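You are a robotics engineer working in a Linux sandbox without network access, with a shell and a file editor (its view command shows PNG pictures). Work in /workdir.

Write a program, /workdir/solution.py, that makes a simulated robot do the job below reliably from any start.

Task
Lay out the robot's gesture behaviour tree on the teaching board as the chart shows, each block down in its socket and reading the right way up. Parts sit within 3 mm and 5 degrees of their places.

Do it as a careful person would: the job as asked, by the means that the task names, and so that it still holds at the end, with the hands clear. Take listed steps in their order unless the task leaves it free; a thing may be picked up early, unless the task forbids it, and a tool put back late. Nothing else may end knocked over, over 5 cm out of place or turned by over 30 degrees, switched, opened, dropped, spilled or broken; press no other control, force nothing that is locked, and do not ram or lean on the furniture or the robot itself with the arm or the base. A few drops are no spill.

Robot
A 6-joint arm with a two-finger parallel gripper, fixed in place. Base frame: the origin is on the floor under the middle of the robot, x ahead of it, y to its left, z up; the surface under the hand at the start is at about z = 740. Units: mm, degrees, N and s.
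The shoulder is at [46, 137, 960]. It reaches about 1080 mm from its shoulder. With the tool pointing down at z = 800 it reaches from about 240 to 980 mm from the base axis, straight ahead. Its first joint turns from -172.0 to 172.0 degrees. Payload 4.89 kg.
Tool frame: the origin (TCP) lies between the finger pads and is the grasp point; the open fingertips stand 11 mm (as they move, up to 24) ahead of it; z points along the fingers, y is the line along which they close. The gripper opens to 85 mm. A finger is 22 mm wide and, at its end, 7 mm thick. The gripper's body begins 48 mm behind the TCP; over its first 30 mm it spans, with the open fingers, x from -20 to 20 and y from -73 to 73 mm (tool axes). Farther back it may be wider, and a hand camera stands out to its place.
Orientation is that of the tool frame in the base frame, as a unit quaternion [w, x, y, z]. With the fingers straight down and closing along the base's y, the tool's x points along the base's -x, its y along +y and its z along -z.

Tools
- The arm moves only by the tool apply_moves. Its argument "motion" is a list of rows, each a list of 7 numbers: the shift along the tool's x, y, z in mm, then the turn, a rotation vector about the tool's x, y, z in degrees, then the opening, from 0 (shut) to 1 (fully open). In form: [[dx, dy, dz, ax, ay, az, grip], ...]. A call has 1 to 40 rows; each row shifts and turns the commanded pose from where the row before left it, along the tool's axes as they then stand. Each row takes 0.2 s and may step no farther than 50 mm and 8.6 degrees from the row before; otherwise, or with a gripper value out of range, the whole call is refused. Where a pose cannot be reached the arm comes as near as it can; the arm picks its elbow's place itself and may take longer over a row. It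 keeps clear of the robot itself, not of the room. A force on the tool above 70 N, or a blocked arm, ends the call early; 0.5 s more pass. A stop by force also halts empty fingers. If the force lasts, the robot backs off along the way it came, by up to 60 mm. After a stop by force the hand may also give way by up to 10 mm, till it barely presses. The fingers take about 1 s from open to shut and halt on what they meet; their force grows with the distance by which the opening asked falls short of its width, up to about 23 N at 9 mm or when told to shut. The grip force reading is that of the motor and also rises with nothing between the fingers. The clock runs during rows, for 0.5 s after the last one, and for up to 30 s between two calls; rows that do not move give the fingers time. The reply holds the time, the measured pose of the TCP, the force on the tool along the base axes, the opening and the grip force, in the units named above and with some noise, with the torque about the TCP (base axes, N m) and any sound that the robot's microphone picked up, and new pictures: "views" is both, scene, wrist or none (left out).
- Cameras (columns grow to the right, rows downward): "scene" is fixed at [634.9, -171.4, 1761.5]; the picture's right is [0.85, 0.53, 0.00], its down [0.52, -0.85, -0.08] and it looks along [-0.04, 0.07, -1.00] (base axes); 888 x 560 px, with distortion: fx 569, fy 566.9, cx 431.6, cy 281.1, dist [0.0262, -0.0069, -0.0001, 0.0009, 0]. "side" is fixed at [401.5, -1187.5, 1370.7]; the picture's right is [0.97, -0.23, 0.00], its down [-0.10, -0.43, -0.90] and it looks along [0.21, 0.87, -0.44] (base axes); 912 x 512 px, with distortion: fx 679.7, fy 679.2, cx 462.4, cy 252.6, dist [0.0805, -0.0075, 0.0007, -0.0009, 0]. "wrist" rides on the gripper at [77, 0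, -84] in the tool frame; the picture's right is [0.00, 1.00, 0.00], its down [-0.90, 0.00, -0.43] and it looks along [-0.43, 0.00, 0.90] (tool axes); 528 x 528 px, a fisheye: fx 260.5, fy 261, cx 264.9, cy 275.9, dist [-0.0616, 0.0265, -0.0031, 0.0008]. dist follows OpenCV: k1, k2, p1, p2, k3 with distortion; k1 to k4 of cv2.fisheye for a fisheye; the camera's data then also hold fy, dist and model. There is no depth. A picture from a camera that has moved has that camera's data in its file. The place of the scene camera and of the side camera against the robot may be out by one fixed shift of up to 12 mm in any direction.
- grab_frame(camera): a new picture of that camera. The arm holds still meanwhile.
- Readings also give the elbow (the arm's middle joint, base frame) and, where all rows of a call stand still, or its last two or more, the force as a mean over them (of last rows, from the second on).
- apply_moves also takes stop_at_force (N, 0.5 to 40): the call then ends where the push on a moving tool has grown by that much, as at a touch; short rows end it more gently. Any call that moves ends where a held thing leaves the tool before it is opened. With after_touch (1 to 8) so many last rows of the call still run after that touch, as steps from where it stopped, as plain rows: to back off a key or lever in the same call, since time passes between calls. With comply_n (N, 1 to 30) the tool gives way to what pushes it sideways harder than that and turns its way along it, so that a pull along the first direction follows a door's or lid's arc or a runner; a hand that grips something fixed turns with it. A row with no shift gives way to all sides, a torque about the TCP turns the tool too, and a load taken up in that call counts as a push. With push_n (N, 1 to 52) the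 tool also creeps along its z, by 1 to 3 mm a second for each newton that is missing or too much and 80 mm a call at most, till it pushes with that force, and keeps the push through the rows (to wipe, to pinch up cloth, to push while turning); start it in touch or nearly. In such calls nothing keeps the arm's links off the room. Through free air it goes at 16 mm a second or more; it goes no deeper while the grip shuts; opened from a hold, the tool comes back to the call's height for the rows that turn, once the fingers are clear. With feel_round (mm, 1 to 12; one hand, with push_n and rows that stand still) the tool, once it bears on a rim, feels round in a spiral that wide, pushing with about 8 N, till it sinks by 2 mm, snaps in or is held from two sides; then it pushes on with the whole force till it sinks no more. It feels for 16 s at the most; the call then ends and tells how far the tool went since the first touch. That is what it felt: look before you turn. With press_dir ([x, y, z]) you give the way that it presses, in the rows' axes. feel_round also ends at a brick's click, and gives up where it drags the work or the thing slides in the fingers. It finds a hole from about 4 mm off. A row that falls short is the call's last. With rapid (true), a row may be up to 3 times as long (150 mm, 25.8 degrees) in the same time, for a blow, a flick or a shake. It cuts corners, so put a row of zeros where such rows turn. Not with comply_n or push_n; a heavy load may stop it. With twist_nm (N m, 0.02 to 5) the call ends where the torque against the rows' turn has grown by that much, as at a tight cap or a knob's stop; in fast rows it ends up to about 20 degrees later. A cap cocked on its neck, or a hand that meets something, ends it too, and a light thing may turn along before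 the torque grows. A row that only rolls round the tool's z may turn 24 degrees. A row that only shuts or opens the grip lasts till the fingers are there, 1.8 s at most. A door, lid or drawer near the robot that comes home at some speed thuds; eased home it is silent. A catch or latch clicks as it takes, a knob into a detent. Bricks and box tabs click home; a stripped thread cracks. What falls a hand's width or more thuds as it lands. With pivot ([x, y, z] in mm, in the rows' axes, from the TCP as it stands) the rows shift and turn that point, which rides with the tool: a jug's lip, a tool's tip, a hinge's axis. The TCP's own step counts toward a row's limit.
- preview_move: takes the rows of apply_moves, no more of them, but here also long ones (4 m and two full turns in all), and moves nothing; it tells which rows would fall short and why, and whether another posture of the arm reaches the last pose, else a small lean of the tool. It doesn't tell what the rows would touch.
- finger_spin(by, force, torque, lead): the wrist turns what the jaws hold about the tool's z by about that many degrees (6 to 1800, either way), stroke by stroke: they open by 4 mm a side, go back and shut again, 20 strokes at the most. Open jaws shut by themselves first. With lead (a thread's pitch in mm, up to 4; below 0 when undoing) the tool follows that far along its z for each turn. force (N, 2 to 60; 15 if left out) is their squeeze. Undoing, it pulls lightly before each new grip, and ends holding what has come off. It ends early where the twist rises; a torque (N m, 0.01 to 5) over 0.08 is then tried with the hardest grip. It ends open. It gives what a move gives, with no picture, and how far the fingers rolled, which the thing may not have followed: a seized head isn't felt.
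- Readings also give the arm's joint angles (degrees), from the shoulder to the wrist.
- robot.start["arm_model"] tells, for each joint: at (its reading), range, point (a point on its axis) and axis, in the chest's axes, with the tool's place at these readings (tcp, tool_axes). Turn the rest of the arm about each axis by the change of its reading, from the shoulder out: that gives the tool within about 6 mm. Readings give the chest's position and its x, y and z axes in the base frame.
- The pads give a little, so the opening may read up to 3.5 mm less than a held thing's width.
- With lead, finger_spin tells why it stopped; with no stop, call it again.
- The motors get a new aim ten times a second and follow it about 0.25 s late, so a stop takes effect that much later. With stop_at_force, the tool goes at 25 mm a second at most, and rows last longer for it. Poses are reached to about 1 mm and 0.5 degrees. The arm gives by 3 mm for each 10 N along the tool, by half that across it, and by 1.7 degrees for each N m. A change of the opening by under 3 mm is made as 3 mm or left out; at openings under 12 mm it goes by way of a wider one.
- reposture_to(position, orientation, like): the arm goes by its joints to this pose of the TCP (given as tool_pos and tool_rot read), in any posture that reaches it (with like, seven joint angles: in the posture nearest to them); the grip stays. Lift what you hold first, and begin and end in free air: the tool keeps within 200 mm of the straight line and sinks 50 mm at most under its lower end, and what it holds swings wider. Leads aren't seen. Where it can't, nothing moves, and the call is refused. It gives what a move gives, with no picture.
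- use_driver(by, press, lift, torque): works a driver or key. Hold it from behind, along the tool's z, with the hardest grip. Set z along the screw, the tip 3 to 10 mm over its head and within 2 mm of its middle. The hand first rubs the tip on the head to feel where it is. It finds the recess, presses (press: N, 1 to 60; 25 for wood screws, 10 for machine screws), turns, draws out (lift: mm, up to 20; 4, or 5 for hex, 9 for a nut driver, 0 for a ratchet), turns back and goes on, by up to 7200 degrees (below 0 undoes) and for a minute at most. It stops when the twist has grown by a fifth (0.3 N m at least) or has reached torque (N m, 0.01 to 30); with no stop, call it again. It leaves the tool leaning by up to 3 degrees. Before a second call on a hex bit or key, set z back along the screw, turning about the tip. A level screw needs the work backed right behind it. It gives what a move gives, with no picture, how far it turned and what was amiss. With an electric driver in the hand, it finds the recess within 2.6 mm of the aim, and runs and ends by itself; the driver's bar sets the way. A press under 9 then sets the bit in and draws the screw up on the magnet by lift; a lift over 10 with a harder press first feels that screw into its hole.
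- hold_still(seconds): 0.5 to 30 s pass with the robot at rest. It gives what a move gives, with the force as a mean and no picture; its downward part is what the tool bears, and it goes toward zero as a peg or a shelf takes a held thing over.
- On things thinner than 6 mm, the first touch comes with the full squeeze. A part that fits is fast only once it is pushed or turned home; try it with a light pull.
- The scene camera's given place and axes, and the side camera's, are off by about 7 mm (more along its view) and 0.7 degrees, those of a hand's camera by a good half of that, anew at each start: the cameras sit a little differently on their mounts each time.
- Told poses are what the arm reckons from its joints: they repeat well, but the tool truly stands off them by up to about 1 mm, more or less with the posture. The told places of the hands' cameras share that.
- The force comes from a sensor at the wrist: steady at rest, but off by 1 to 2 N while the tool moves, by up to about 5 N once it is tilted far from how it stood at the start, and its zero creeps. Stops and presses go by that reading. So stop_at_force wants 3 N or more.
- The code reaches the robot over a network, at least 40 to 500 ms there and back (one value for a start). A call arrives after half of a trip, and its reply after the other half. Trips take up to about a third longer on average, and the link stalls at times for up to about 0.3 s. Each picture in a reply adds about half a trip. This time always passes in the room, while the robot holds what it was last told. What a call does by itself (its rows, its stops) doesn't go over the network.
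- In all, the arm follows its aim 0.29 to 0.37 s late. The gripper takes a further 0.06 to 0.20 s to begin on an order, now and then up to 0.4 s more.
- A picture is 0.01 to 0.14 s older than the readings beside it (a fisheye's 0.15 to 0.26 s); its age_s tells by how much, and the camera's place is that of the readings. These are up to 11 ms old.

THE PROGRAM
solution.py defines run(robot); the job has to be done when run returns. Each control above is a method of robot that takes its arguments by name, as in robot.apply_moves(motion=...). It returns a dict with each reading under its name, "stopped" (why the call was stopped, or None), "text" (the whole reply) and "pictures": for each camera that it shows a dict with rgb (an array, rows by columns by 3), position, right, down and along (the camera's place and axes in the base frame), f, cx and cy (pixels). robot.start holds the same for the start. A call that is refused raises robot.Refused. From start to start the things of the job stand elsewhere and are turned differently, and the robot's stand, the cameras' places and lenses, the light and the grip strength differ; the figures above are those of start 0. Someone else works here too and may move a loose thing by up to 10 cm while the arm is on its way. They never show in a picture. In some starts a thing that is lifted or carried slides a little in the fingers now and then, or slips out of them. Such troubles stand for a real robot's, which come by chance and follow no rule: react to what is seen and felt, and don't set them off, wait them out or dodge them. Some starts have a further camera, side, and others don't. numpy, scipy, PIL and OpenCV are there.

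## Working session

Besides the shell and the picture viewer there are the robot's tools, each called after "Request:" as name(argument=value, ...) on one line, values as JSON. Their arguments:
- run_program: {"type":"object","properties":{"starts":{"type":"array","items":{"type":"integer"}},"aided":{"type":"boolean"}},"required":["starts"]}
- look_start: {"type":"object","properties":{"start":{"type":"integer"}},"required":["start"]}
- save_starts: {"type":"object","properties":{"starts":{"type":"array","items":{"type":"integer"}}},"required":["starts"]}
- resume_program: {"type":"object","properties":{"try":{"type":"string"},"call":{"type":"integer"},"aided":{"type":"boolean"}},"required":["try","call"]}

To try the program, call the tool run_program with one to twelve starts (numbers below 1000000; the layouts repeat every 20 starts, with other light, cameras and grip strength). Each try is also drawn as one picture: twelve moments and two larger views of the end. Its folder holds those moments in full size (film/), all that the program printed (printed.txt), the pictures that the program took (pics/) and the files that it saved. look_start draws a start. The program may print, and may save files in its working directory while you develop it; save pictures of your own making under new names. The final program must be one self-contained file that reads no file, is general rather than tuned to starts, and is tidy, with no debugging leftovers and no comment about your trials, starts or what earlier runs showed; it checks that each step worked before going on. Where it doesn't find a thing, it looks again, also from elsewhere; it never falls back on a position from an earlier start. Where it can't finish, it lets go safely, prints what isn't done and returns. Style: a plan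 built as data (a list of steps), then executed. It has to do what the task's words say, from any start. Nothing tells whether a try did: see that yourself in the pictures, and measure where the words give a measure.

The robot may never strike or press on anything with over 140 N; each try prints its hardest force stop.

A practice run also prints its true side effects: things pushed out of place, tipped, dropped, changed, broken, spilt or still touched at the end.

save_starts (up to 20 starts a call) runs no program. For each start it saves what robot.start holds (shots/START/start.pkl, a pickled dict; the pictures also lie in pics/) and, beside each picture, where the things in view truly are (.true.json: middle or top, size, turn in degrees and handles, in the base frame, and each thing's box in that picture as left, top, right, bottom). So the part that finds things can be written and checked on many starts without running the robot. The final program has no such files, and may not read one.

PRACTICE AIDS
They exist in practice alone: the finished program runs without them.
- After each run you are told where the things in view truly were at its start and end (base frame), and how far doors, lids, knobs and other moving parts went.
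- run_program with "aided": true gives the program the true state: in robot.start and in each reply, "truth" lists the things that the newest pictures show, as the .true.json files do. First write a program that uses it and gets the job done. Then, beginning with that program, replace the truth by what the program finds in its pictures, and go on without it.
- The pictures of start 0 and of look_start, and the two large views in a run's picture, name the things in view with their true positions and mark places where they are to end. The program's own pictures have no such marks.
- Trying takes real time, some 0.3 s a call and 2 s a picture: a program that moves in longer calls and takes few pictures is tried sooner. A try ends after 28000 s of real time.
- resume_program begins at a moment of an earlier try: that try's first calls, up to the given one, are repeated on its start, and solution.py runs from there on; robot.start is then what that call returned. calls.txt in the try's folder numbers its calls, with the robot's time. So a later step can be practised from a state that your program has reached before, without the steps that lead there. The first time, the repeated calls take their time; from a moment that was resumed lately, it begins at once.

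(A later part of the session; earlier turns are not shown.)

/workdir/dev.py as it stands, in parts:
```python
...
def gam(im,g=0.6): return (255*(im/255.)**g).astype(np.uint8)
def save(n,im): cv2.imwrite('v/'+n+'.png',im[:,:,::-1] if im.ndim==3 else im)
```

View /workdir/v/a.png

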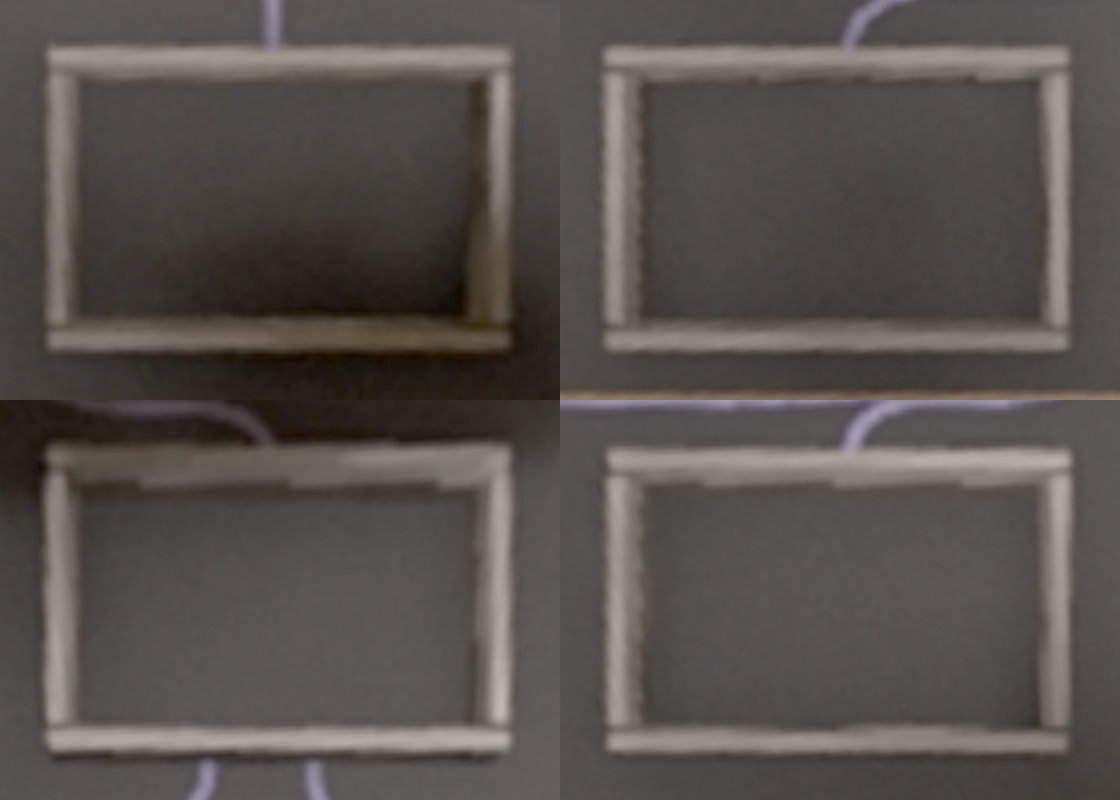

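```bash
cd /workdir; mkdir -p src; cat > src/10_head.py <<'EOF'
"""Lay out the gesture behaviour tree on the teaching board as the chart shows.

The hand camera does the measuring. The board's sockets calibrate it, the chart tells
which label belongs in which socket, and each block is measured on the table, again in
the fingers, and once more in its socket. Units: mm, degrees, N.

Frames are 4 x 4 matrices. A board, chart or block frame has x in the reading direction,
y toward the top of the print and z out of the printed face.
"""
import itertools
import math
from dataclasses import dataclass

import cv2
import numpy as np
from scipy.optimize import least_squares
from scipy.spatial.transform import Rotation

# The teaching kit. The board's frame lies at its middle, level with the sockets' rims.
SOCKETS = np.array([(-40, 90), (-140, 45), (-70, 45), (20, 45), (-80, 0), (90, 0),
                    (-145, -45), (-80, -45), (-15, -45), (55, -45), (120, -45),
                    (80, -90), (145, -90)], float)
SOCKET_HALF = np.array([21.0, 13.0])
RIM_WIDTH = 2.1
RIM_HEIGHT = 7.0
BOARD_HALF = np.array([180.0, 113.0])
BOARD_HEIGHT = 19.0
TRAY_FLOOR = 4.0
BLOCK_HALF = np.array([20.0, 12.0, 9.0])

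# The robot.
TABLE_Z = 740.0
FULL_OPENING = 85.0
CAMERA_IN_TOOL = np.array([77.0, 0.0, -84.0])
TOOL_DOWN = np.diag([-1.0, 1.0, -1.0])


class Trouble(Exception):
    """A step did not work; the message says what was seen or felt."""


EOF
cat > src/20_geom.py <<'EOF'
# ---------------------------------------------------------------- geometry

def turn(vector):
    return Rotation.from_rotvec(vector, degrees=True).as_matrix()


def frame(position=(0, 0, 0), rotation=np.eye(3)):
    matrix = np.eye(4)
    matrix[:3, :3], matrix[:3, 3] = rotation, position
    return matrix


def level_frame(x, y, z, yaw):
    return frame((x, y, z), turn([0, 0, yaw]))


def nudge(step):
    """The frame of a shift (first three numbers) and a rotation vector (last three)."""
    return frame(step[:3], turn(step[3:]))


def inverse(pose):
    return np.linalg.inv(pose)


def carry(pose, points):
    return np.asarray(points, float) @ pose[:3, :3].T + pose[:3, 3]


def yaw_of(pose):
    return math.degrees(math.atan2(pose[1, 0], pose[0, 0]))


def tilt_of(pose):
    return math.degrees(math.acos(np.clip(pose[2, 2], -1, 1)))


def wrapped(angle):
    return (angle + 180) % 360 - 180


def unit(vectors):
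    return vectors / (np.linalg.norm(vectors, axis=-1, keepdims=True) + 1e-9)


def grid(half, scale):
    """Points on a frame's x-y plane, laid out like the pixels of an upright picture."""
    columns, rows = (2 * int(round(h * scale)) + 1 for h in half[:2])
    x, y = np.meshgrid(np.arange(columns) - columns // 2, rows // 2 - np.arange(rows))
    return np.dstack([x / scale, y / scale, np.zeros(x.shape)])


def box_between(pose, low, high):
    """A box, as (frame of its middle, half sizes), from two corners in a frame."""
    low, high = np.array(low, float), np.array(high, float)
    return pose @ frame((low + high) / 2), np.abs(high - low) / 2


def hidden_by(boxes, eye, points):
    """Which points have one of the boxes between them and the eye."""
    hidden = np.zeros(points.shape[:-1], bool)
    for pose, half in boxes:
        to_box = inverse(pose)
        start = carry(to_box, eye)
        ray = carry(to_box, points) - start + 1e-9
        a, b = (-half - start) / ray, (half - start) / ray
        enter, leave = np.minimum(a, b).max(-1), np.maximum(a, b).min(-1)
        hidden |= (enter < leave) & (enter < 1) & (leave > 0)
    return hidden


# ---------------------------------------------------------------- pictures

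def tool_pose(reading):
    w, x, y, z = reading["tool_rot"]
    return frame(reading["tool_pos"], Rotation.from_quat([x, y, z, w]).as_matrix())


class View:
    """One picture, with its camera's pose corrected by the calibrated mounting error."""

    def __init__(self, reading, camera="wrist", mount=np.zeros(6)):
        self.lens = reading["pictures"][camera]
        self.rgb = np.asarray(self.lens["rgb"], np.float32)
        axes = np.array([self.lens[k] for k in ("right", "down", "along")], float).T
        self.told = frame(self.lens["position"], Rotation.from_matrix(axes).as_matrix())
        self.pose = self.told @ nudge(mount)
        self.tool = tool_pose(reading)
        self.hand = []
        if camera == "wrist":
            gap = reading["width"] / 2 - 1
            self.hand = [box_between(self.tool, (-14, side * gap, -60), (14, side * (gap + 22), 25))
                         for side in (-1, 1)]
            self.hand += [box_between(self.tool, (-22, side * (gap + 4), -60), (22, side * 90, -8))
                          for side in (-1, 1)]
            self.hand.append(box_between(self.tool, (-70, -90, -160), (24, 90, -44)))

    @property
    def eye(self):
        return self.pose[:3, 3]

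    def project(self, points, pose=None):
        pose = self.pose if pose is None else pose
        x, y, z = np.moveaxis((points - pose[:3, 3]) @ pose[:3, :3], -1, 0)
        k = self.lens["dist"]
        if self.lens["model"] == "fisheye":
            radius = np.hypot(x, y) + 1e-9
            angle = np.arctan2(radius, z)
            gain = angle * np.polyval([k[3], k[2], k[1], k[0], 1], angle ** 2) / radius
            u, v = x * gain, y * gain
        else:
            a, b = x / np.maximum(z, 1), y / np.maximum(z, 1)
            r2 = np.minimum(a * a + b * b, 2)
            gain = np.polyval([k[4], k[1], k[0], 1], r2)
            u = a * gain + 2 * k[2] * a * b + k[3] * (r2 + 2 * a * a)
            v = b * gain + 2 * k[3] * a * b + k[2] * (r2 + 2 * b * b)
        return np.stack([self.lens["f"] * u + self.lens["cx"],
                         self.lens["fy"] * v + self.lens["cy"]], -1)

    def sees(self, points, boxes=()):
        """Which points are in the picture and hidden neither by the hand nor by the boxes."""
        pixels = self.project(points)
        size = np.array(self.rgb.shape[1::-1])
        inside = ((pixels > 3) & (pixels < size - 4)).all(-1)
        if self.lens["model"] == "fisheye":
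            centre = [self.lens["cx"], self.lens["cy"]]
            inside &= np.linalg.norm(pixels - centre, axis=-1) < 0.48 * size.min()
        return inside & ~hidden_by([*self.hand, *boxes], self.eye, points)

    def at_pixels(self, pixels, image=None):
        pixels = pixels.astype(np.float32)
        return cv2.remap(self.rgb if image is None else image, pixels[..., 0], pixels[..., 1],
                         cv2.INTER_CUBIC, borderMode=cv2.BORDER_REPLICATE)

    def flatten(self, pose, half, scale):
        """The picture as it lies on a frame's x-y plane, at `scale` pixels a mm."""
        return np.maximum(self.at_pixels(self.project(carry(pose, grid(half, scale)))), 0)


def grey(rgb):
    return rgb.mean(-1)


def blur(image, sigma):
    return cv2.GaussianBlur(image, (0, 0), sigma)


@dataclass
class Edges:
    """Edge points of a model (in its own frame) and where one view shows them."""
    view: View
    points: np.ndarray
    pixels: np.ndarray
    normals: np.ndarray
    sought: int

    def misfit(self, pose, camera=None):
        shown = self.view.project(carry(pose, self.points), camera)
        return ((shown - self.pixels) * self.normals).sum(-1)


def find_edges(view, pose, points, along, outward, reach, strength):
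    """Search across model edges, `reach` pixels each way, for the strongest step.

    `strength` rates the colours just inside and just outside; under 1 is no edge.
    """
    if not len(points):
        return Edges(view, points, np.zeros((0, 2)), np.zeros((0, 2)), 0)
    pixels = view.project(carry(pose, points))
    tangents = view.project(carry(pose, points + along)) - pixels
    normals = unit(tangents[:, ::-1] * [1, -1])
    outside = view.project(carry(pose, points + outward)) - pixels
    normals *= np.sign((normals * outside).sum(-1, keepdims=True))
    offsets = np.arange(-reach - 0.75, reach + 0.76, 0.25)
    lines = pixels[:, None] + offsets[:, None] * normals[:, None]
    profile = np.mean([view.at_pixels(lines + t * tangents[:, None]) for t in range(-2, 3)], 0)
    rating = strength(profile[:, :-4], profile[:, 4:])
    best = rating[:, 1:-1].argmax(1) + 1
    before, peak, after = (rating[np.arange(len(best)), best + i] for i in (-1, 0, 1))
    found = (peak > 1) & (peak >= before) & (peak >= after)
    shift = offsets[best + 2] + 0.125 * (before - after) / (before - 2 * peak + after - 1e-6)
    pixels = pixels + shift[:, None] * normals
    return Edges(view, points[found], pixels[found], normals[found], len(points))


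def solve(misfit, count, scale=0.5):
    return least_squares(misfit, np.zeros(count), loss="cauchy", f_scale=scale, max_nfev=25).x


def share_fitting(edges, pose):
    """The share of the sought edge points that lie within a pixel of the model."""
    close = sum((np.abs(e.misfit(pose)) < 1).sum() for e in edges)
    return close / max(1, sum(e.sought for e in edges))


EOF
cat > src/30_board.py <<'EOF'
# ---------------------------------------------------------------- the board

def rim_model():
    """Points on the top edges of all rims, with the directions along and out of the rim."""
    rows = []
    for socket, axis, side, outer in itertools.product(SOCKETS, (0, 1), (-1, 1), (0, 1)):
        across, along = np.eye(3)[axis] * side, np.eye(3)[1 - axis]
        middle = np.append(socket, 0) + across * (SOCKET_HALF[axis] + outer * RIM_WIDTH)
        for offset in (-7, 0, 7) if axis == 0 else (-14, -5, 5, 14):
            rows.append((middle + along * offset, along, across * (2 * outer - 1)))
    return np.array(rows).transpose(1, 0, 2)


def rim_edges(view, board, reach, boxes=()):
    """The rims' far edges: there a light top stands against the dark board."""
    points, along, outward = rim_model()
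    far = ((points - carry(inverse(board), view.eye)) * outward).sum(-1) > 0
    for side in (-1.5, 3):
        far &= view.sees(carry(board, points + side * outward), boxes)
    return find_edges(view, board, points[far], along[far], outward[far], reach,
                      lambda inside, outside: grey(inside - outside) / 4)


def spot_board(view, table_z):
    """Search the table for the pattern of rims. Returns (likeness, frame)."""
    plane, half = frame((600, 0, table_z + BOARD_HEIGHT)), (450, 750)
    shade = np.log(grey(view.flatten(plane, half, 1)) + 15)
    ridges = np.clip(cv2.morphologyEx(shade, cv2.MORPH_TOPHAT, np.ones((9, 9))), 0, 0.4)
    ridges = blur(ridges, 2.5)[::3, ::3]
    ridges *= view.sees(carry(plane, grid(half, 1)[::3, ::3]))
    ridges += np.random.default_rng(0).normal(0, 0.01, ridges.shape).astype(np.float32)
    corners = (SOCKET_HALF + RIM_WIDTH / 2) * np.array([(-1, -1), (1, -1), (1, 1), (-1, 1)])
    best = (-1.0, None)
    for yaw in np.arange(-180, 180, 1.5):
        outlines = (SOCKETS[:, None] + corners) @ turn([0, 0, yaw])[:2, :2].T * [1, -1]
        margin = 3 * np.ceil(np.abs(outlines).max((0, 1)) / 3 + 2).astype(int)
        pattern = np.zeros(2 * margin[::-1] + 1, np.float32)
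        cv2.polylines(pattern, list(np.round(outlines + margin).astype(np.int32)), True, 1, 2)
        match = cv2.matchTemplate(ridges, blur(pattern, 2.5)[::3, ::3], cv2.TM_CCOEFF_NORMED)
        _, likeness, _, corner = cv2.minMaxLoc(match)
        if likeness > best[0]:
            x, y = (3 * np.array(corner) + margin - half) * [1, -1]
            best = (likeness, plane @ level_frame(x, y, 0, yaw))
    return best


def fit_board(view, board, reaches, boxes=(), trust=0.05):
    """Refine the board's frame in one view. Returns (frame, share of edges that fit, count)."""
    first = board
    for reach in reaches:
        edges = rim_edges(view, board, reach, boxes)
        step = solve(lambda s: np.append(edges.misfit(first @ level_frame(*s)), trust * s), 4,
                     scale=max(0.5, reach / 4))
        board = first @ level_frame(*step)
    return board, share_fitting([edges], board), edges.sought


def calibrate(views, board):
    """Fit the hand camera's mounting error and the board's frame to several views together."""
    starts = [fit_board(view, board, (6, 4, 3))[0] for view in views]
    for reach in (2, 3, 2):
        edges = [rim_edges(view, start, reach) for view, start in zip(views, starts)]

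        def misfit(step):
            pose, mount = board @ level_frame(*step[6:]), nudge(step[:6])
            return np.concatenate([e.misfit(pose, e.view.told @ mount) for e in edges])

        step = solve(misfit, 10, scale=reach / 4)
        starts = [board @ level_frame(*step[6:])] * len(views)
        for view in views:
            view.pose = view.told @ nudge(step[:6])
    return step[:6], starts[0], share_fitting(edges, starts[0])


EOF
cat src/[123]0*.py > lib.py; cat > t2.py <<'EOF'
from lib import *
import pickle,json,time
np.set_printoptions(suppress=True,precision=2,linewidth=200)
for s in range(20):
    d=pickle.load(open(f'shots/{s}/start.pkl','rb'))
    b=[t for t in json.load(open(f'shots/{s}/pics/000_scene.true.json'))['things'] if 'board' in t['name']][0]
    o=[]
    for c in ('wrist','scene'):
        t=time.time();l,p=spot_board(View(d,c),740)
        o.append('%s %.2f %s %.1f'%(c,l,p[:2,3]-b['centre'][:2],wrapped(yaw_of(p)-b['yaw'])))
    print(s,o,'%.1f'%(time.time()-t), d['pictures']['wrist']['cx'],d['pictures']['wrist']['cy'])
L=pickle.load(open('runs/002_start0/log.pkl','rb'))
V=[View(r) for t,r in L if r.get('pictures')]
l,p=spot_board(V[0],740);print(l,p[:3,3],yaw_of(p))
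p,sh,n=fit_board(V[0],p,(4,3,2));print(p[:3,3],yaw_of(p),sh,n)
for idx in (range(11),(0,1,7,9,10),(0,7,9,10,2,3)):
  V=[View(r) for t,r in L if r.get('pictures')]
  t=time.time();m,b,sh=calibrate([V[i] for i in idx],p);print(m,b[:3,3],yaw_of(b),sh,time.time()-t)
EOF
python3 t2.py
```

```text
0 ['wrist 0.64 [-3. -3.] 0.0', 'scene 0.72 [-6.  3.] -1.5'] 0.8 264.9 275.9
1 ['wrist 0.46 [-14.   1.] -0.5', 'scene 0.59 [13.  7.] 1.0'] 0.8 264.9 275.9
2 ['wrist 0.53 [-2. -3.] -1.5', 'scene 0.67 [13. 21.] 0.0'] 0.7 264.9 275.9
3 ['wrist 0.31 [-133. -210.] 178.5', 'scene 0.68 [-4. -3.] -1.5'] 0.7 264.9 275.9
4 ['wrist 0.56 [-1. -3.] 1.0', 'scene 0.77 [8. 3.] -0.5'] 0.7 264.9 275.9
5 ['wrist 0.73 [4. 3.] -0.5', 'scene 0.69 [-5. 15.] 1.0'] 0.7 264.9 275.9
6 ['wrist 0.72 [-3.  1.] -0.5', 'scene 0.73 [ 6. -8.] -0.5'] 0.7 264.9 275.9
7 ['wrist 0.49 [-1.  5.] -1.0', 'scene 0.75 [5. 2.] -1.0'] 0.8 264.9 275.9
8 ['wrist 0.79 [-6.  0.] -0.5', 'scene 0.45 [-6. -9.] -0.5'] 0.7 264.9 275.9
9 ['wrist 0.75 [ 0. -1.] -1.0', 'scene 0.44 [27. -1.] 0.5'] 0.7 264.9 275.9
10 ['wrist 0.39 [-4. -8.] -1.0', 'scene 0.72 [11. -2.] -1.0'] 0.8 264.9 275.9
11 ['wrist 0.59 [ 4. -3.] 0.0', 'scene 0.70 [10. -3.] 0.0'] 0.7 264.9 275.9
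12 ['wrist 0.59 [-6. -4.] 0.0', 'scene 0.78 [-9. -4.] 0.0'] 0.5 264.9 275.9
13 ['wrist 0.76 [-4. -1.] -0.5', 'scene 0.44 [-10.  -4.] -0.5'] 0.6 264.9 275.9
14 ['wrist 0.77 [-7.  2.] 0.0', 'scene 0.42 [ 11. -13.] 0.0'] 0.7 264.9 275.9
15 ['wrist 0.74 [ 1. -2.] 0.5', 'scene 0.73 [  1. -11.] 0.5'] 0.8 264.9 275.9
16 ['wrist 0.66 [ 4. -4.] -0.5', 'scene 0.73 [  7. -16.] -0.5'] 0.7 264.9 275.9
17 ['wrist 0.77 [-1. -5.] 0.0', 'scene 0.69 [ 8. -2.] 0.0'] 0.7 264.9 275.9
18 ['wrist 0.72 [-1.  3.] 0.5', 'scene 0.78 [ 2. -9.] 0.5'] 0.8 264.9 275.9
19 ['wrist 0.47 [-4. -4.] 1.0', 'scene 0.70 [-10. -19.] 1.0'] 0.7 264.9 275.9
0.8009182214736938 [ 654. -114.  759.] -93.0
[ 654.51 -113.64  759.96] -93.21009412636461 1.0 182
[ 1.65  0.57  1.39 -0.27  0.19  0.34] [ 657.02 -110.37  758.91] -93.48128206261282 0.9871712636305324 0.5398874282836914
[ 1.6   1.    1.43 -0.18  0.21  0.35] [ 656.97 -110.36  759.03] -93.49135466831208 1.0 0.2464303970336914
[ 1.81  0.53  1.41 -0.27  0.16  0.36] [ 657.03 -110.38  758.84] -93.50982923010727 0.9907084785133565 0.2829134464263916
```

```bash
cd /workdir; cat > src/60_arm.py <<'EOF'
# ---------------------------------------------------------------- the arm

def tool_at(position, yaw=0.0, pitch=0.0, roll=0.0):
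    """The hand pointing down. At yaw 0 its camera looks ahead; pitch swings the fingers ahead."""
    return frame(position, turn([0, 0, yaw]) @ turn([0, -pitch, 0]) @ turn([roll, 0, 0]) @ TOOL_DOWN)


def raised(pose, height):
    return frame((0, 0, height)) @ pose


def at_height(pose, z):
    return raised(pose, z - pose[2, 3])


class Arm:
    """Moves in the base frame, reckoned from the measured pose of the hand."""

    def __init__(self, robot):
        self.robot = robot
        self.reading = robot.start
        self.opening = FULL_OPENING
        self.mount = np.zeros(6)

    @property
    def pose(self):
        return tool_pose(self.reading)

    def rows_through(self, poses, stride):
        rows, here = [], self.pose
        grip = self.opening / FULL_OPENING
        for pose in poses:
            shift = pose[:3, 3] - here[:3, 3]
            twist = Rotation.from_matrix(here[:3, :3].T @ pose[:3, :3]).as_rotvec(degrees=True)
            count = max(1, math.ceil(max(np.linalg.norm(shift) / stride, np.linalg.norm(twist) / 8)))
            for i in range(count):
                axes = here[:3, :3] @ turn(twist * i / count)
                rows.append([*map(float, shift @ axes / count), *map(float, twist / count), grip])
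            here = pose
        return rows

    def move(self, *poses, stride=45.0, rest=1, views="none", **options):
        """Go through the poses. Returns why the arm was stopped, or None."""
        rows = self.rows_through(poses, stride) + [[0] * 6 + [self.opening / FULL_OPENING]] * rest
        while rows:
            now, rows = rows[:40], rows[40:]
            self.reading = self.robot.apply_moves(motion=now, views="none" if rows else views, **options)
            if self.reading["stopped"]:
                return self.reading["stopped"]
        return None

    def look(self, *poses, stride=45.0):
        """Go through the poses, come to rest and take a picture with the hand camera."""
        self.move(*poses, stride=stride, rest=2, views="wrist")
        return View(self.reading, mount=self.mount)

    def set_opening(self, opening):
        self.opening = opening
        self.move(rest=2)


EOF
cat > src/rec.py <<'EOF'
import pickle
class Rec:
    def __init__(s,robot):
        s.r=robot; s.start=robot.start; s.Refused=robot.Refused; s.log=[('start',{},s.pack(robot.start))]; s.tag=''
    def pack(s,r):
        r=dict(r)
        if r.get('pictures'):
            r['pictures']={k:{**v,'rgb':cv2.imencode('.png',np.asarray(v['rgb']))[1]} for k,v in r['pictures'].items()}
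        return r
    def __getattr__(s,n):
        f=getattr(s.r,n)
        def g(**kw):
            r=f(**kw); s.log.append((s.tag,kw,s.pack(r))); return r
        return g
    def dump(s): pickle.dump(s.log,open('log.pkl','wb'))
EOF
cat > src/x1.py <<'EOF'
NAMES=['sequence','run condition','lights','selector','sequence','sequence','nose-up condition','clockwise','anticlockwise','side condition','repeat','clockwise','forward']
def top_edges(view,block,reach):
    rows=[]
    for axis,side in itertools.product((0,1),(-1,1)):
        across,along=np.eye(3)[axis]*side,np.eye(3)[1-axis]
        for o in ((-8,-4,0,4,8) if axis==0 else range(-16,17,4)):
            rows.append((across*BLOCK_HALF+[0,0,9]+along*o,along,across))
    p,a,o=np.array(rows).transpose(1,0,2)
    return find_edges(view,block,p,a,o,reach,lambda i,o:np.linalg.norm(i-o,axis=-1)/5)
def fit_top(view,block):
    for reach in (4,3,2):
        e=top_edges(view,block,reach)
        s=solve(lambda s:e.misfit(block@level_frame(s[0],s[1],0,s[2])),3,reach/4); block=block@level_frame(s[0],s[1],0,s[2])
    return block,share_fitting([e],block)
def things(r):
    T=r.get('truth') or []
    return T['things'] if isinstance(T,dict) else T
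def run(robot):
    robot=Rec(robot)
    try: job(robot)
    finally: robot.dump()
def job(robot):
    arm=Arm(robot)
    l,board=max((spot_board(View(robot.start,c),TABLE_Z) for c in ('wrist','scene')),key=lambda t:t[0])
    def over(u,v,h,yaw=0,pitch=0,roll=0): return tool_at(carry(board,(u,v,h)),yaw_of(board)+90+yaw,pitch,roll)
    robot.tag='cal'
    V=[arm.look(over(0,30,170))]
    l,board=spot_board(V[0],TABLE_Z)
    board,sh,n=fit_board(V[0],board,(4,3,2))
    for p in [(-60,0,100,70),(-70,60,60),(70,30,60),(60,0,100,-70),(0,30,130,0,25)]:
        V.append(arm.look(over(*p)))
    arm.mount,board,sh=calibrate(V,board)
    print('cal',arm.mount.round(2),board[:3,3].round(2),round(yaw_of(board),2),round(sh,2))
    robot.tag='chart'
    for p in [(0,80,200,0,50),(-80,130,190,0,45),(80,130,190,0,45)]: arm.look(over(*p))
    robot.tag='tray'
    arm.move(over(0,30,120))
    for u in (-300,300): arm.look(over(u,60,110))
    table=board[2,3]-19
    used=[]
    for i,(name,sock) in enumerate(zip(NAMES,SOCKETS)):
        robot.tag=f'{i} truth'
        arm.opening=56
        arm.move(over(0,30,130),views='both')
        c=[t for t in things(arm.reading) if t['name']==name+' block' and (abs(carry(inverse(board),t['centre']))[:2]>BOARD_HALF).any()]
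        if not c: print(i,'missing'); continue
        t=c[0]; block=level_frame(*t['centre'][:2],table+13,t['yaw'])
        grasp=lambda b: tool_at(b[:3,3]+[0,0,19],yaw_of(b)+90)
        robot.tag=f'{i} top'
        lk=raised(grasp(block),45)@frame((-68,0,0))
        v=arm.look(at_height(lk,table+130),lk)
        b2,sh=fit_top(v,block)
        txt='%d %s fit %.2f d %s'%(i,name[:5],sh,(b2[:2,3]-block[:2,3]).round(1))
        block=b2
        robot.tag=f'{i} pre'
        arm.look(raised(grasp(block),22))
        robot.tag=f'{i} down'
        st=arm.move(grasp(block),stop_at_force=6)
        arm.opening=0; robot.tag=f'{i} grip'
        arm.move(rest=1)
        v=arm.look()
        held=inverse(arm.pose)@block; held[1,3]=0
        txt+=' w %.1f %s'%(arm.reading['width'],st)
        goal=board@frame((*sock,2)); 
        robot.tag=f'{i} lift'
        arm.look(at_height(arm.pose,table+72),stride=20)
        robot.tag=f'{i} hover'
        place=tool_at(goal[:3,3],yaw_of(goal)+90)@frame(-held[:3,3])
        v=arm.look(at_height(place,table+72),stride=35)
        b3,sh,n=fit_board(v,board,(2,2),[(arm.pose@held,BLOCK_HALF+2)]+[(board@frame((*s,2)),BLOCK_HALF) for s in used],trust=.5)
        txt+=' brd %s %.2f %d'%((b3[:3,3]-board[:3,3]).round(1),sh,n)
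        if arm.reading['width']<30:
            print(txt,'LOST',arm.reading['text'][-300:]); continue
        robot.tag=f'{i} near'
        arm.move(raised(place,10),stride=15)
        txt+=' e %s'%(arm.pose[:3,3]-raised(place,10)[:3,3]).round(1)
        robot.tag=f'{i} in'
        st=arm.move(raised(place,-3),stop_at_force=5,stride=4)
        txt+=' in %s F %s %s'%((arm.pose[:3,3]-place[:3,3]).round(1),arm.reading['contact_force'],str(st)[:20])
        robot.tag=f'{i} open'
        arm.set_opening(52)
        robot.tag=f'{i} after'
        arm.look(raised(place,45),raised(place,45)@frame((-68,0,0)))
        used.append(sock)
        t=[t for t in things(arm.reading) if t['name']==name+' block']
        t=min(t,key=lambda t:np.linalg.norm(t['centre']-goal[:3,3])) if t else None
        print(txt, t and ((t['centre']-goal[:3,3]).round(1),t['tilt']))
    robot.tag='end'
    arm.look(over(0,30,130))
EOF
cat src/[1236]0*.py src/rec.py src/x1.py > solution.py
```

```text
(no output)
```

Request:
run_program(starts=[1], aided=true)

```text
start 1: the program ran to its end; ended at 384 s after 169 calls; force stops 0; side effects: none; picture: runs/003_start1/film.png
truly, at the start (base frame, mm): teaching board middle [665.0, -100.0, 749.0], turned -91.0 degrees; sequence block middle [563.0, 150.0, 753.0], turned -89.0 degrees; run condition block middle [618.0, 150.0, 753.0], turned -88.0 degrees; lights block middle [673.0, 150.0, 753.0], turned -87.0 degrees; selector block middle [563.0, -442.0, 753.0], turned -87.0 degrees; sequence block middle [673.0, 222.0, 753.0], turned -95.0 degrees; sequence block middle [728.0, 150.0, 753.0], turned -90.0 degrees; nose-up condition block middle [618.0, -442.0, 753.0], turned -89.0 degrees; clockwise block middle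 [673.0, -442.0, 753.0], turned -93.0 degrees; anticlockwise block middle [618.0, -370.0, 753.0], turned -89.0 degrees; side condition block middle [563.0, -370.0, 753.0], turned -92.0 degrees; repeat block middle [618.0, 222.0, 753.0], turned -94.0 degrees; clockwise block middle [728.0, 222.0, 753.0], turned -85.0 degrees; forward block middle [673.0, -370.0, 753.0], turned -93.0 degrees; node tray middle [645.0, 186.0, 746.0], turned -90.0 degrees
truly, at the end (base frame, mm): teaching board middle [665.0, -100.0, 749.0], turned -91.0 degrees; sequence block middle [756.0, -61.0, 763.0], turned -91.0 degrees; run condition block middle [712.0, 39.0, 763.0], turned -91.0 degrees; lights block middle [711.0, -30.0, 763.0], turned -91.0 degrees; selector block middle [711.0, -120.0, 763.0], turned -90.0 degrees; sequence block middle [666.0, -20.0, 763.0], turned -90.0 degrees; sequence block middle [664.0, -189.0, 763.0], turned -90.0 degrees; nose-up condition block middle [622.0, 46.0, 763.0], turned -90.0 degrees; clockwise block middle [621.0, -19.0, 763.0], turned -91.0 degrees; anticlockwise block middle [621.0, -85.0, 763.0], turned -90.0 degrees; side condition block middle [620.0, -155.0, 763.0], turned -91.0 degrees; repeat block middle [619.0, -219.0, 763.0], turned -91.0 degrees; clockwise block middle [575.0, -179.0, 763.0], turned -91.0 degrees; forward block middle [574.0, -244.0, 763.0], turned -91.0 degrees; tree chart middle [917.0, -80.0, 873.0], turned -87.0 degrees; stop block middle [728.0, -370.0, 753.0], turned -94.0 degrees
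cal [-0.88  2.53 -6.94 -0.63 -0.2  -0.39] [ 665.19 -100.06  758.06] -90.56 0.99
0 seque fit 0.50 d [-0.3  0.1] w 40.0 None brd [-0.  -0.  -0.2] 0.97 120 e [ 0.  -0.5  1.1] in [ 0.  -0.3  2. ] F [0.3, -0.2, 0.5] stopped in row 5: th (array([ 0.4, -0.1,  2.9]), 0)
1 run c fit 0.86 d [-0.2 -0.2] w 40.0 None brd [-0.   0.   0.2] 0.99 99 e [0.2 0.7 0.2] in [ 0.1 -0.3  2. ] F [0.2, 0.4, 0.8] stopped in row 5: th (array([ 0.4, -0.5,  2.9]), 0)
2 light fit 0.71 d [-0.1 -0.5] w 40.0 None brd [-0.   0.3  0.1] 1.00 113 e [0.2 0.3 0.3] in [0.5 0.2 2.2] F [0.4, 0.0, 0.7] stopped in row 5: th (array([0.1, 0.5, 2.9]), 0)
3 selec fit 0.75 d [-0.3  0.4] w 40.0 None brd [-0.   0.2  0. ] 0.98 121 e [ 0.1  0.2 -0.2] in [ 0.1 -0.   2.5] F [-0.3, 0.2, 0.7] stopped in row 5: th (array([1. , 0.5, 2.9]), 0)
4 seque fit 0.82 d [-0.3 -0.1] w 40.0 None brd [-0.1  0.3  0.2] 1.00 100 e [-0.   0.5 -0. ] in [-0.2 -0.1  1.8] F [0.9, 0.0, 0.9] stopped in row 5: th (array([0. , 0.1, 2.9]), 0)
5 seque fit 0.86 d [-0.1  0. ] w 40.0 None brd [-0.2  0.3  0.3] 1.00 94 e [0.  0.5 0.5] in [0.2 0.3 2.4] F [0.1, 0.0, 1.3] stopped in row 5: th (array([-0.3,  1.1,  2.9]), 0)
6 nose- fit 0.96 d [-0.3  0.1] w 40.0 None brd [ 0.1 -0.1  0.2] 1.00 62 e [ 0.3 -0.1 -0.1] in [0.1 0.  2.5] F [0.8, 0.0, 0.8] stopped in row 5: th (array([0.4, 0.6, 2.9]), 0)
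7 clock fit 0.89 d [-0.1 -0.1] w 40.0 None brd [ 0.1 -0.4  0.1] 1.00 64 e [-0.1 -0.1  0.6] in [-0.1  0.1  2.8] F [0.4, -0.1, 1.0] stopped in row 5: th (array([0. , 0.6, 2.9]), 0)
8 antic fit 0.50 d [0.1 0.7] w 40.0 None brd [-0.1 -0.3 -0.1] 1.00 60 e [-0.2 -0.6 -0.2] in [ 0.3 -0.1  4. ] F [-0.1, 0.0, -0.4] stopped in row 4: th (array([ 0.7, -0.4,  2.9]), 0)
9 side  fit 0.71 d [-0.7  0.1] w 40.0 None brd [-0.2 -0.1 -0.1] 0.98 43 e [ 0.4 -0.3  0.3] in [-0.2  0.   2.4] F [0.0, -0.4, 1.1] stopped in row 5: th (array([ 0.3, -0.4,  2.9]), 0)
10 repea fit 0.68 d [-0.3  0.2] w 40.0 None brd [-0.1  0.1  0.1] 1.00 36 e [ 0.6 -0.2  0.3] in [-0.6  0.4  2.1] F [0.6, -0.4, 0.7] stopped in row 5: th (array([-0. ,  0.6,  2.9]), 0)
11 clock fit 0.89 d [-0.2  0.1] w 40.0 None brd [ 0.1 -0.2 -0.1] 1.00 15 e [-0.7 -0.2  0.1] in [ 0.2 -0.2  1.9] F [0.4, -0.2, 0.9] stopped in row 5: th (array([0.6, 0.2, 2.9]), 0)
12 forwa fit 1.00 d [-0.3 -0.1] w 40.0 None brd [ 0.2  0.  -0. ] 1.00 6 e [-0.5 -0.1 -0.5] in [ 0.1 -0.4  4.8] F [-0.5, -0.3, 0.0] stopped in row 4: th (array([0.2, 0.2, 2.9]), 0)
```

View /workdir/runs/003_start1/film.png

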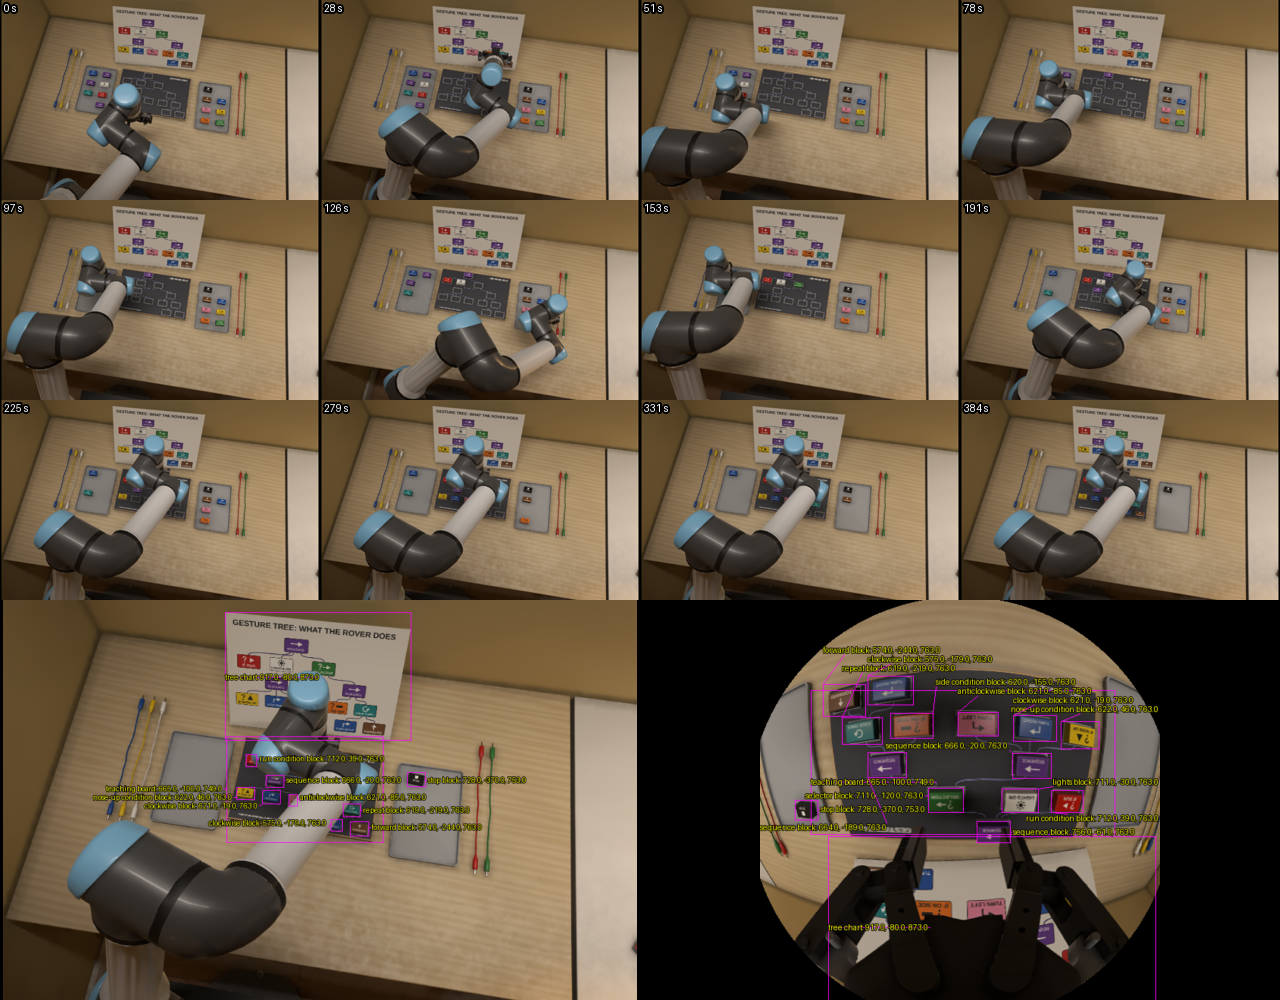

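```bash
cd /workdir; cat >> dev.py <<'EOF'
import glob
np.set_printoptions(suppress=True,precision=2,linewidth=200)
def load(run):
    d=glob.glob(f'runs/{run}*')[0] if not str(run).startswith('runs') else run
    L=pickle.load(open(d+'/log.pkl','rb'))
    for t,k,r in L:
        for p in (r.get('pictures') or {}).values(): p['rgb']=cv2.imdecode(p['rgb'],1)
    return L
def tile(ims,n):
    h=max(i.shape[0] for i in ims);w=max(i.shape[1] for i in ims)
    ims=[np.pad(np.clip(i,0,255).astype(np.uint8) if i.ndim==3 else np.dstack([np.clip(i,0,255).astype(np.uint8)]*3),((0,h-i.shape[0]+2),(0,w-i.shape[1]+2),(0,0))) for i in ims]
    ims+=[ims[0]*0]*(-len(ims)%n)
    return np.vstack([np.hstack(ims[i:i+n]) for i in range(0,len(ims),n)])
EOF
python3 -c "
from dev import *
L=load('003')
for t,k,r in L:
    if t in ('0 in','8 in'): print(r['text'], r['stopped'])
print([k for k in L[-1][2]])
ims=[r['pictures']['wrist']['rgb'] for t,k,r in L if r.get('pictures') and t in ('chart','tray','end')]
save('a',tile(ims,3))
"
```

```text
time_s: 60.6
tool_pos: [755.5, -61.2, 781.0]
tool_rot: [0.0, 0.007, 1.0, 0.0]
contact_force: [0.3, -0.2, 0.5]
torque: [0.01, 0.02, 0.03]
width: 40.0
finger_force: 38.3
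joint angles: [-16.1, 42.1, 0.0, 87.9, 129.9, 90.0, -15.3]
elbow: [336.0, -72.1, 1275.2]
joints allow a turn about the tool's z of: [190.0, -160.0]
chest position: [-0.1, -0.2, 959.9]
chest axes: [[1.0, 0.0, 0.0], [0.0, 1.0, 0.0], [0.0, 0.0, 1.0]]
stopped in row 5: the force on the tool changed by as much as was asked; the commanded pose now lies on the row's line, as far along as the tool got stopped in row 5: the force on the tool changed by as much as was asked; the commanded pose now lies on the row's line, as far along as the tool got
time_s: 273.5
tool_pos: [620.7, -84.7, 783.6]
tool_rot: [0.0, 0.003, 1.0, 0.0]
contact_force: [-0.1, 0.0, -0.4]
torque: [-0.01, 0.0, -0.01]
width: 40.0
finger_force: 37.8
joint angles: [-22.3, 29.0, 0.0, 112.3, 141.3, 90.0, -22.0]
elbow: [253.1, -72.0, 1332.0]
joints allow a turn about the tool's z of: [190.0, -150.0]
chest position: [-0.1, -0.2, 959.9]
chest axes: [[1.0, 0.0, 0.0], [0.0, 1.0, 0.0], [0.0, 0.0, 1.0]]
stopped in row 4: the force on the tool changed by as much as was asked; the commanded pose now lies on the row's line, as far along as the tool got stopped in row 4: the force on the tool changed by as much as was asked; the commanded pose now lies on the row's line, as far along as the tool got
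['stopped', 'text', 'time_s', 'tool_pos', 'tool_rot', 'contact_force', 'mean force', 'torque', 'width', 'finger_force', 'joint angles', 'elbow', "joints allow a turn about the tool's z of", 'chest position', 'chest axes', 'truth', 'pictures']
```

View /workdir/v/a.png

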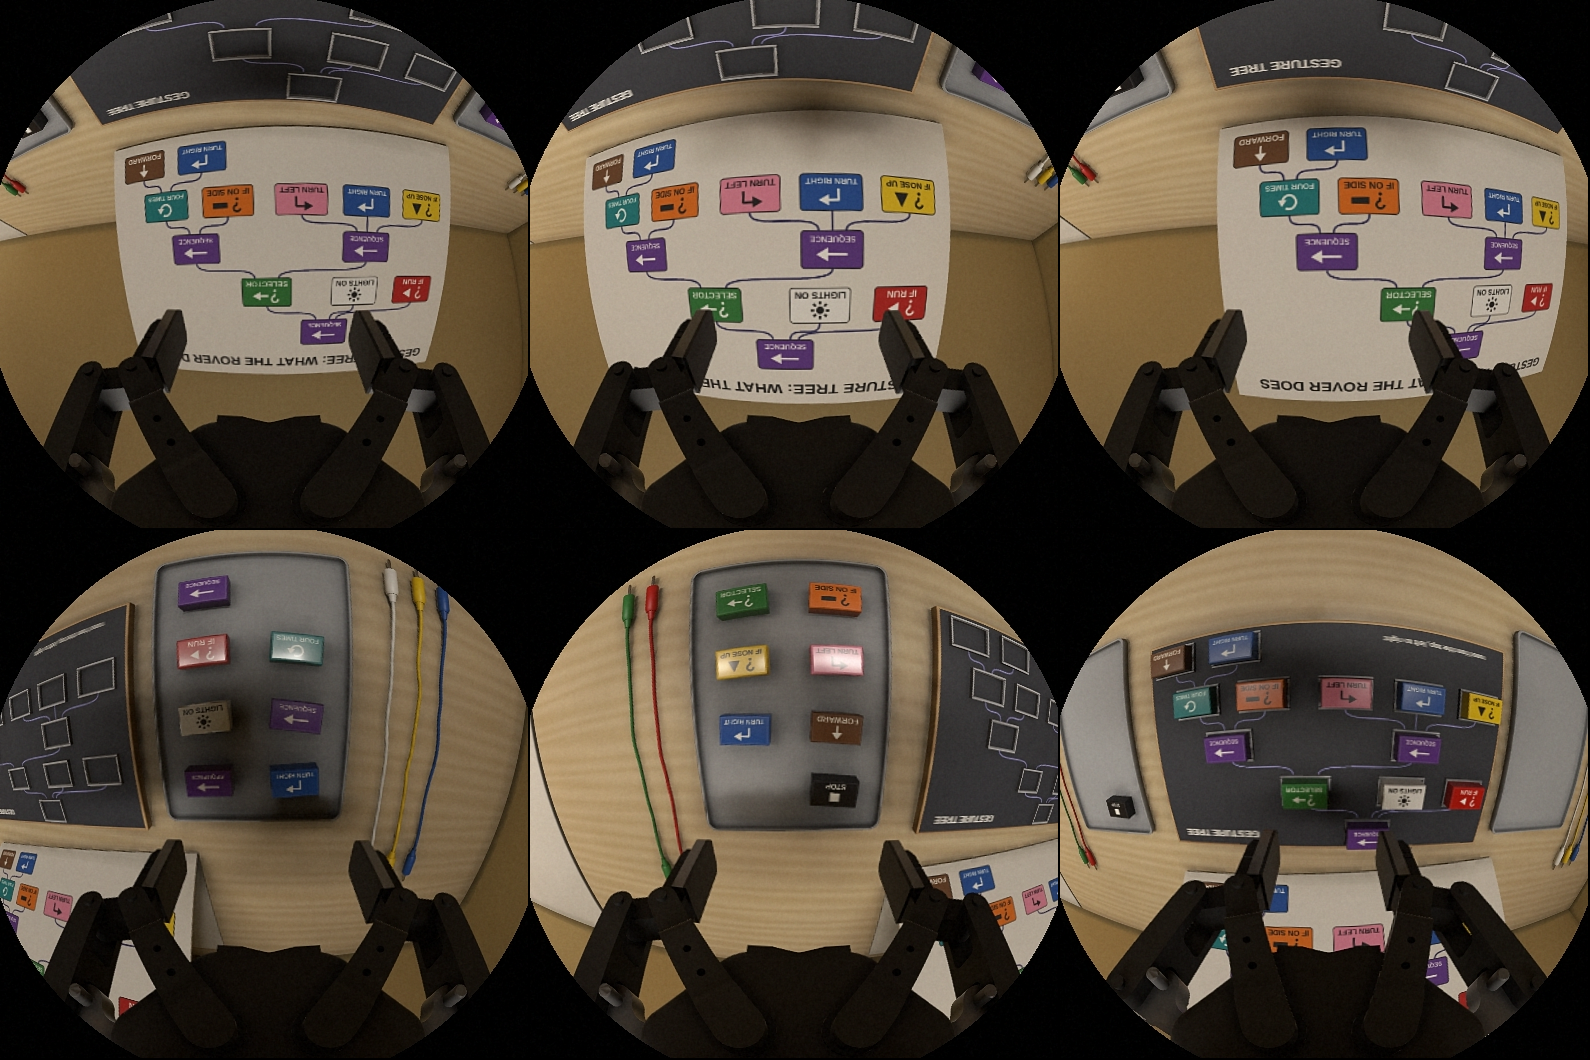

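```bash
cd /workdir; sed -i 's/^RIM_HEIGHT = 7.0/RIM_HEIGHT = 5.0/' src/10_head.py; python3 -c "
from dev import *
L=load('003')
D={t:r['pictures']['wrist']['rgb'] for t,k,r in L if r.get('pictures')}
ims=[]
for i in (0,2,3,8,9,12):
    ims+=[D[f'{i} top'][120:210,205:325],D[f'{i} pre'][265:355,205:325],D[f'{i} grip'][280:370,205:325],D[f'{i} hover'][280:370,205:325],D[f'{i} after'][115:205,205:325]]
save('a',tile([cv2.resize(gam(i,.6),None,fx=2.4,fy=2.4,interpolation=cv2.INTER_CUBIC) for i in ims],5))
"
```

```text
(no output)
```

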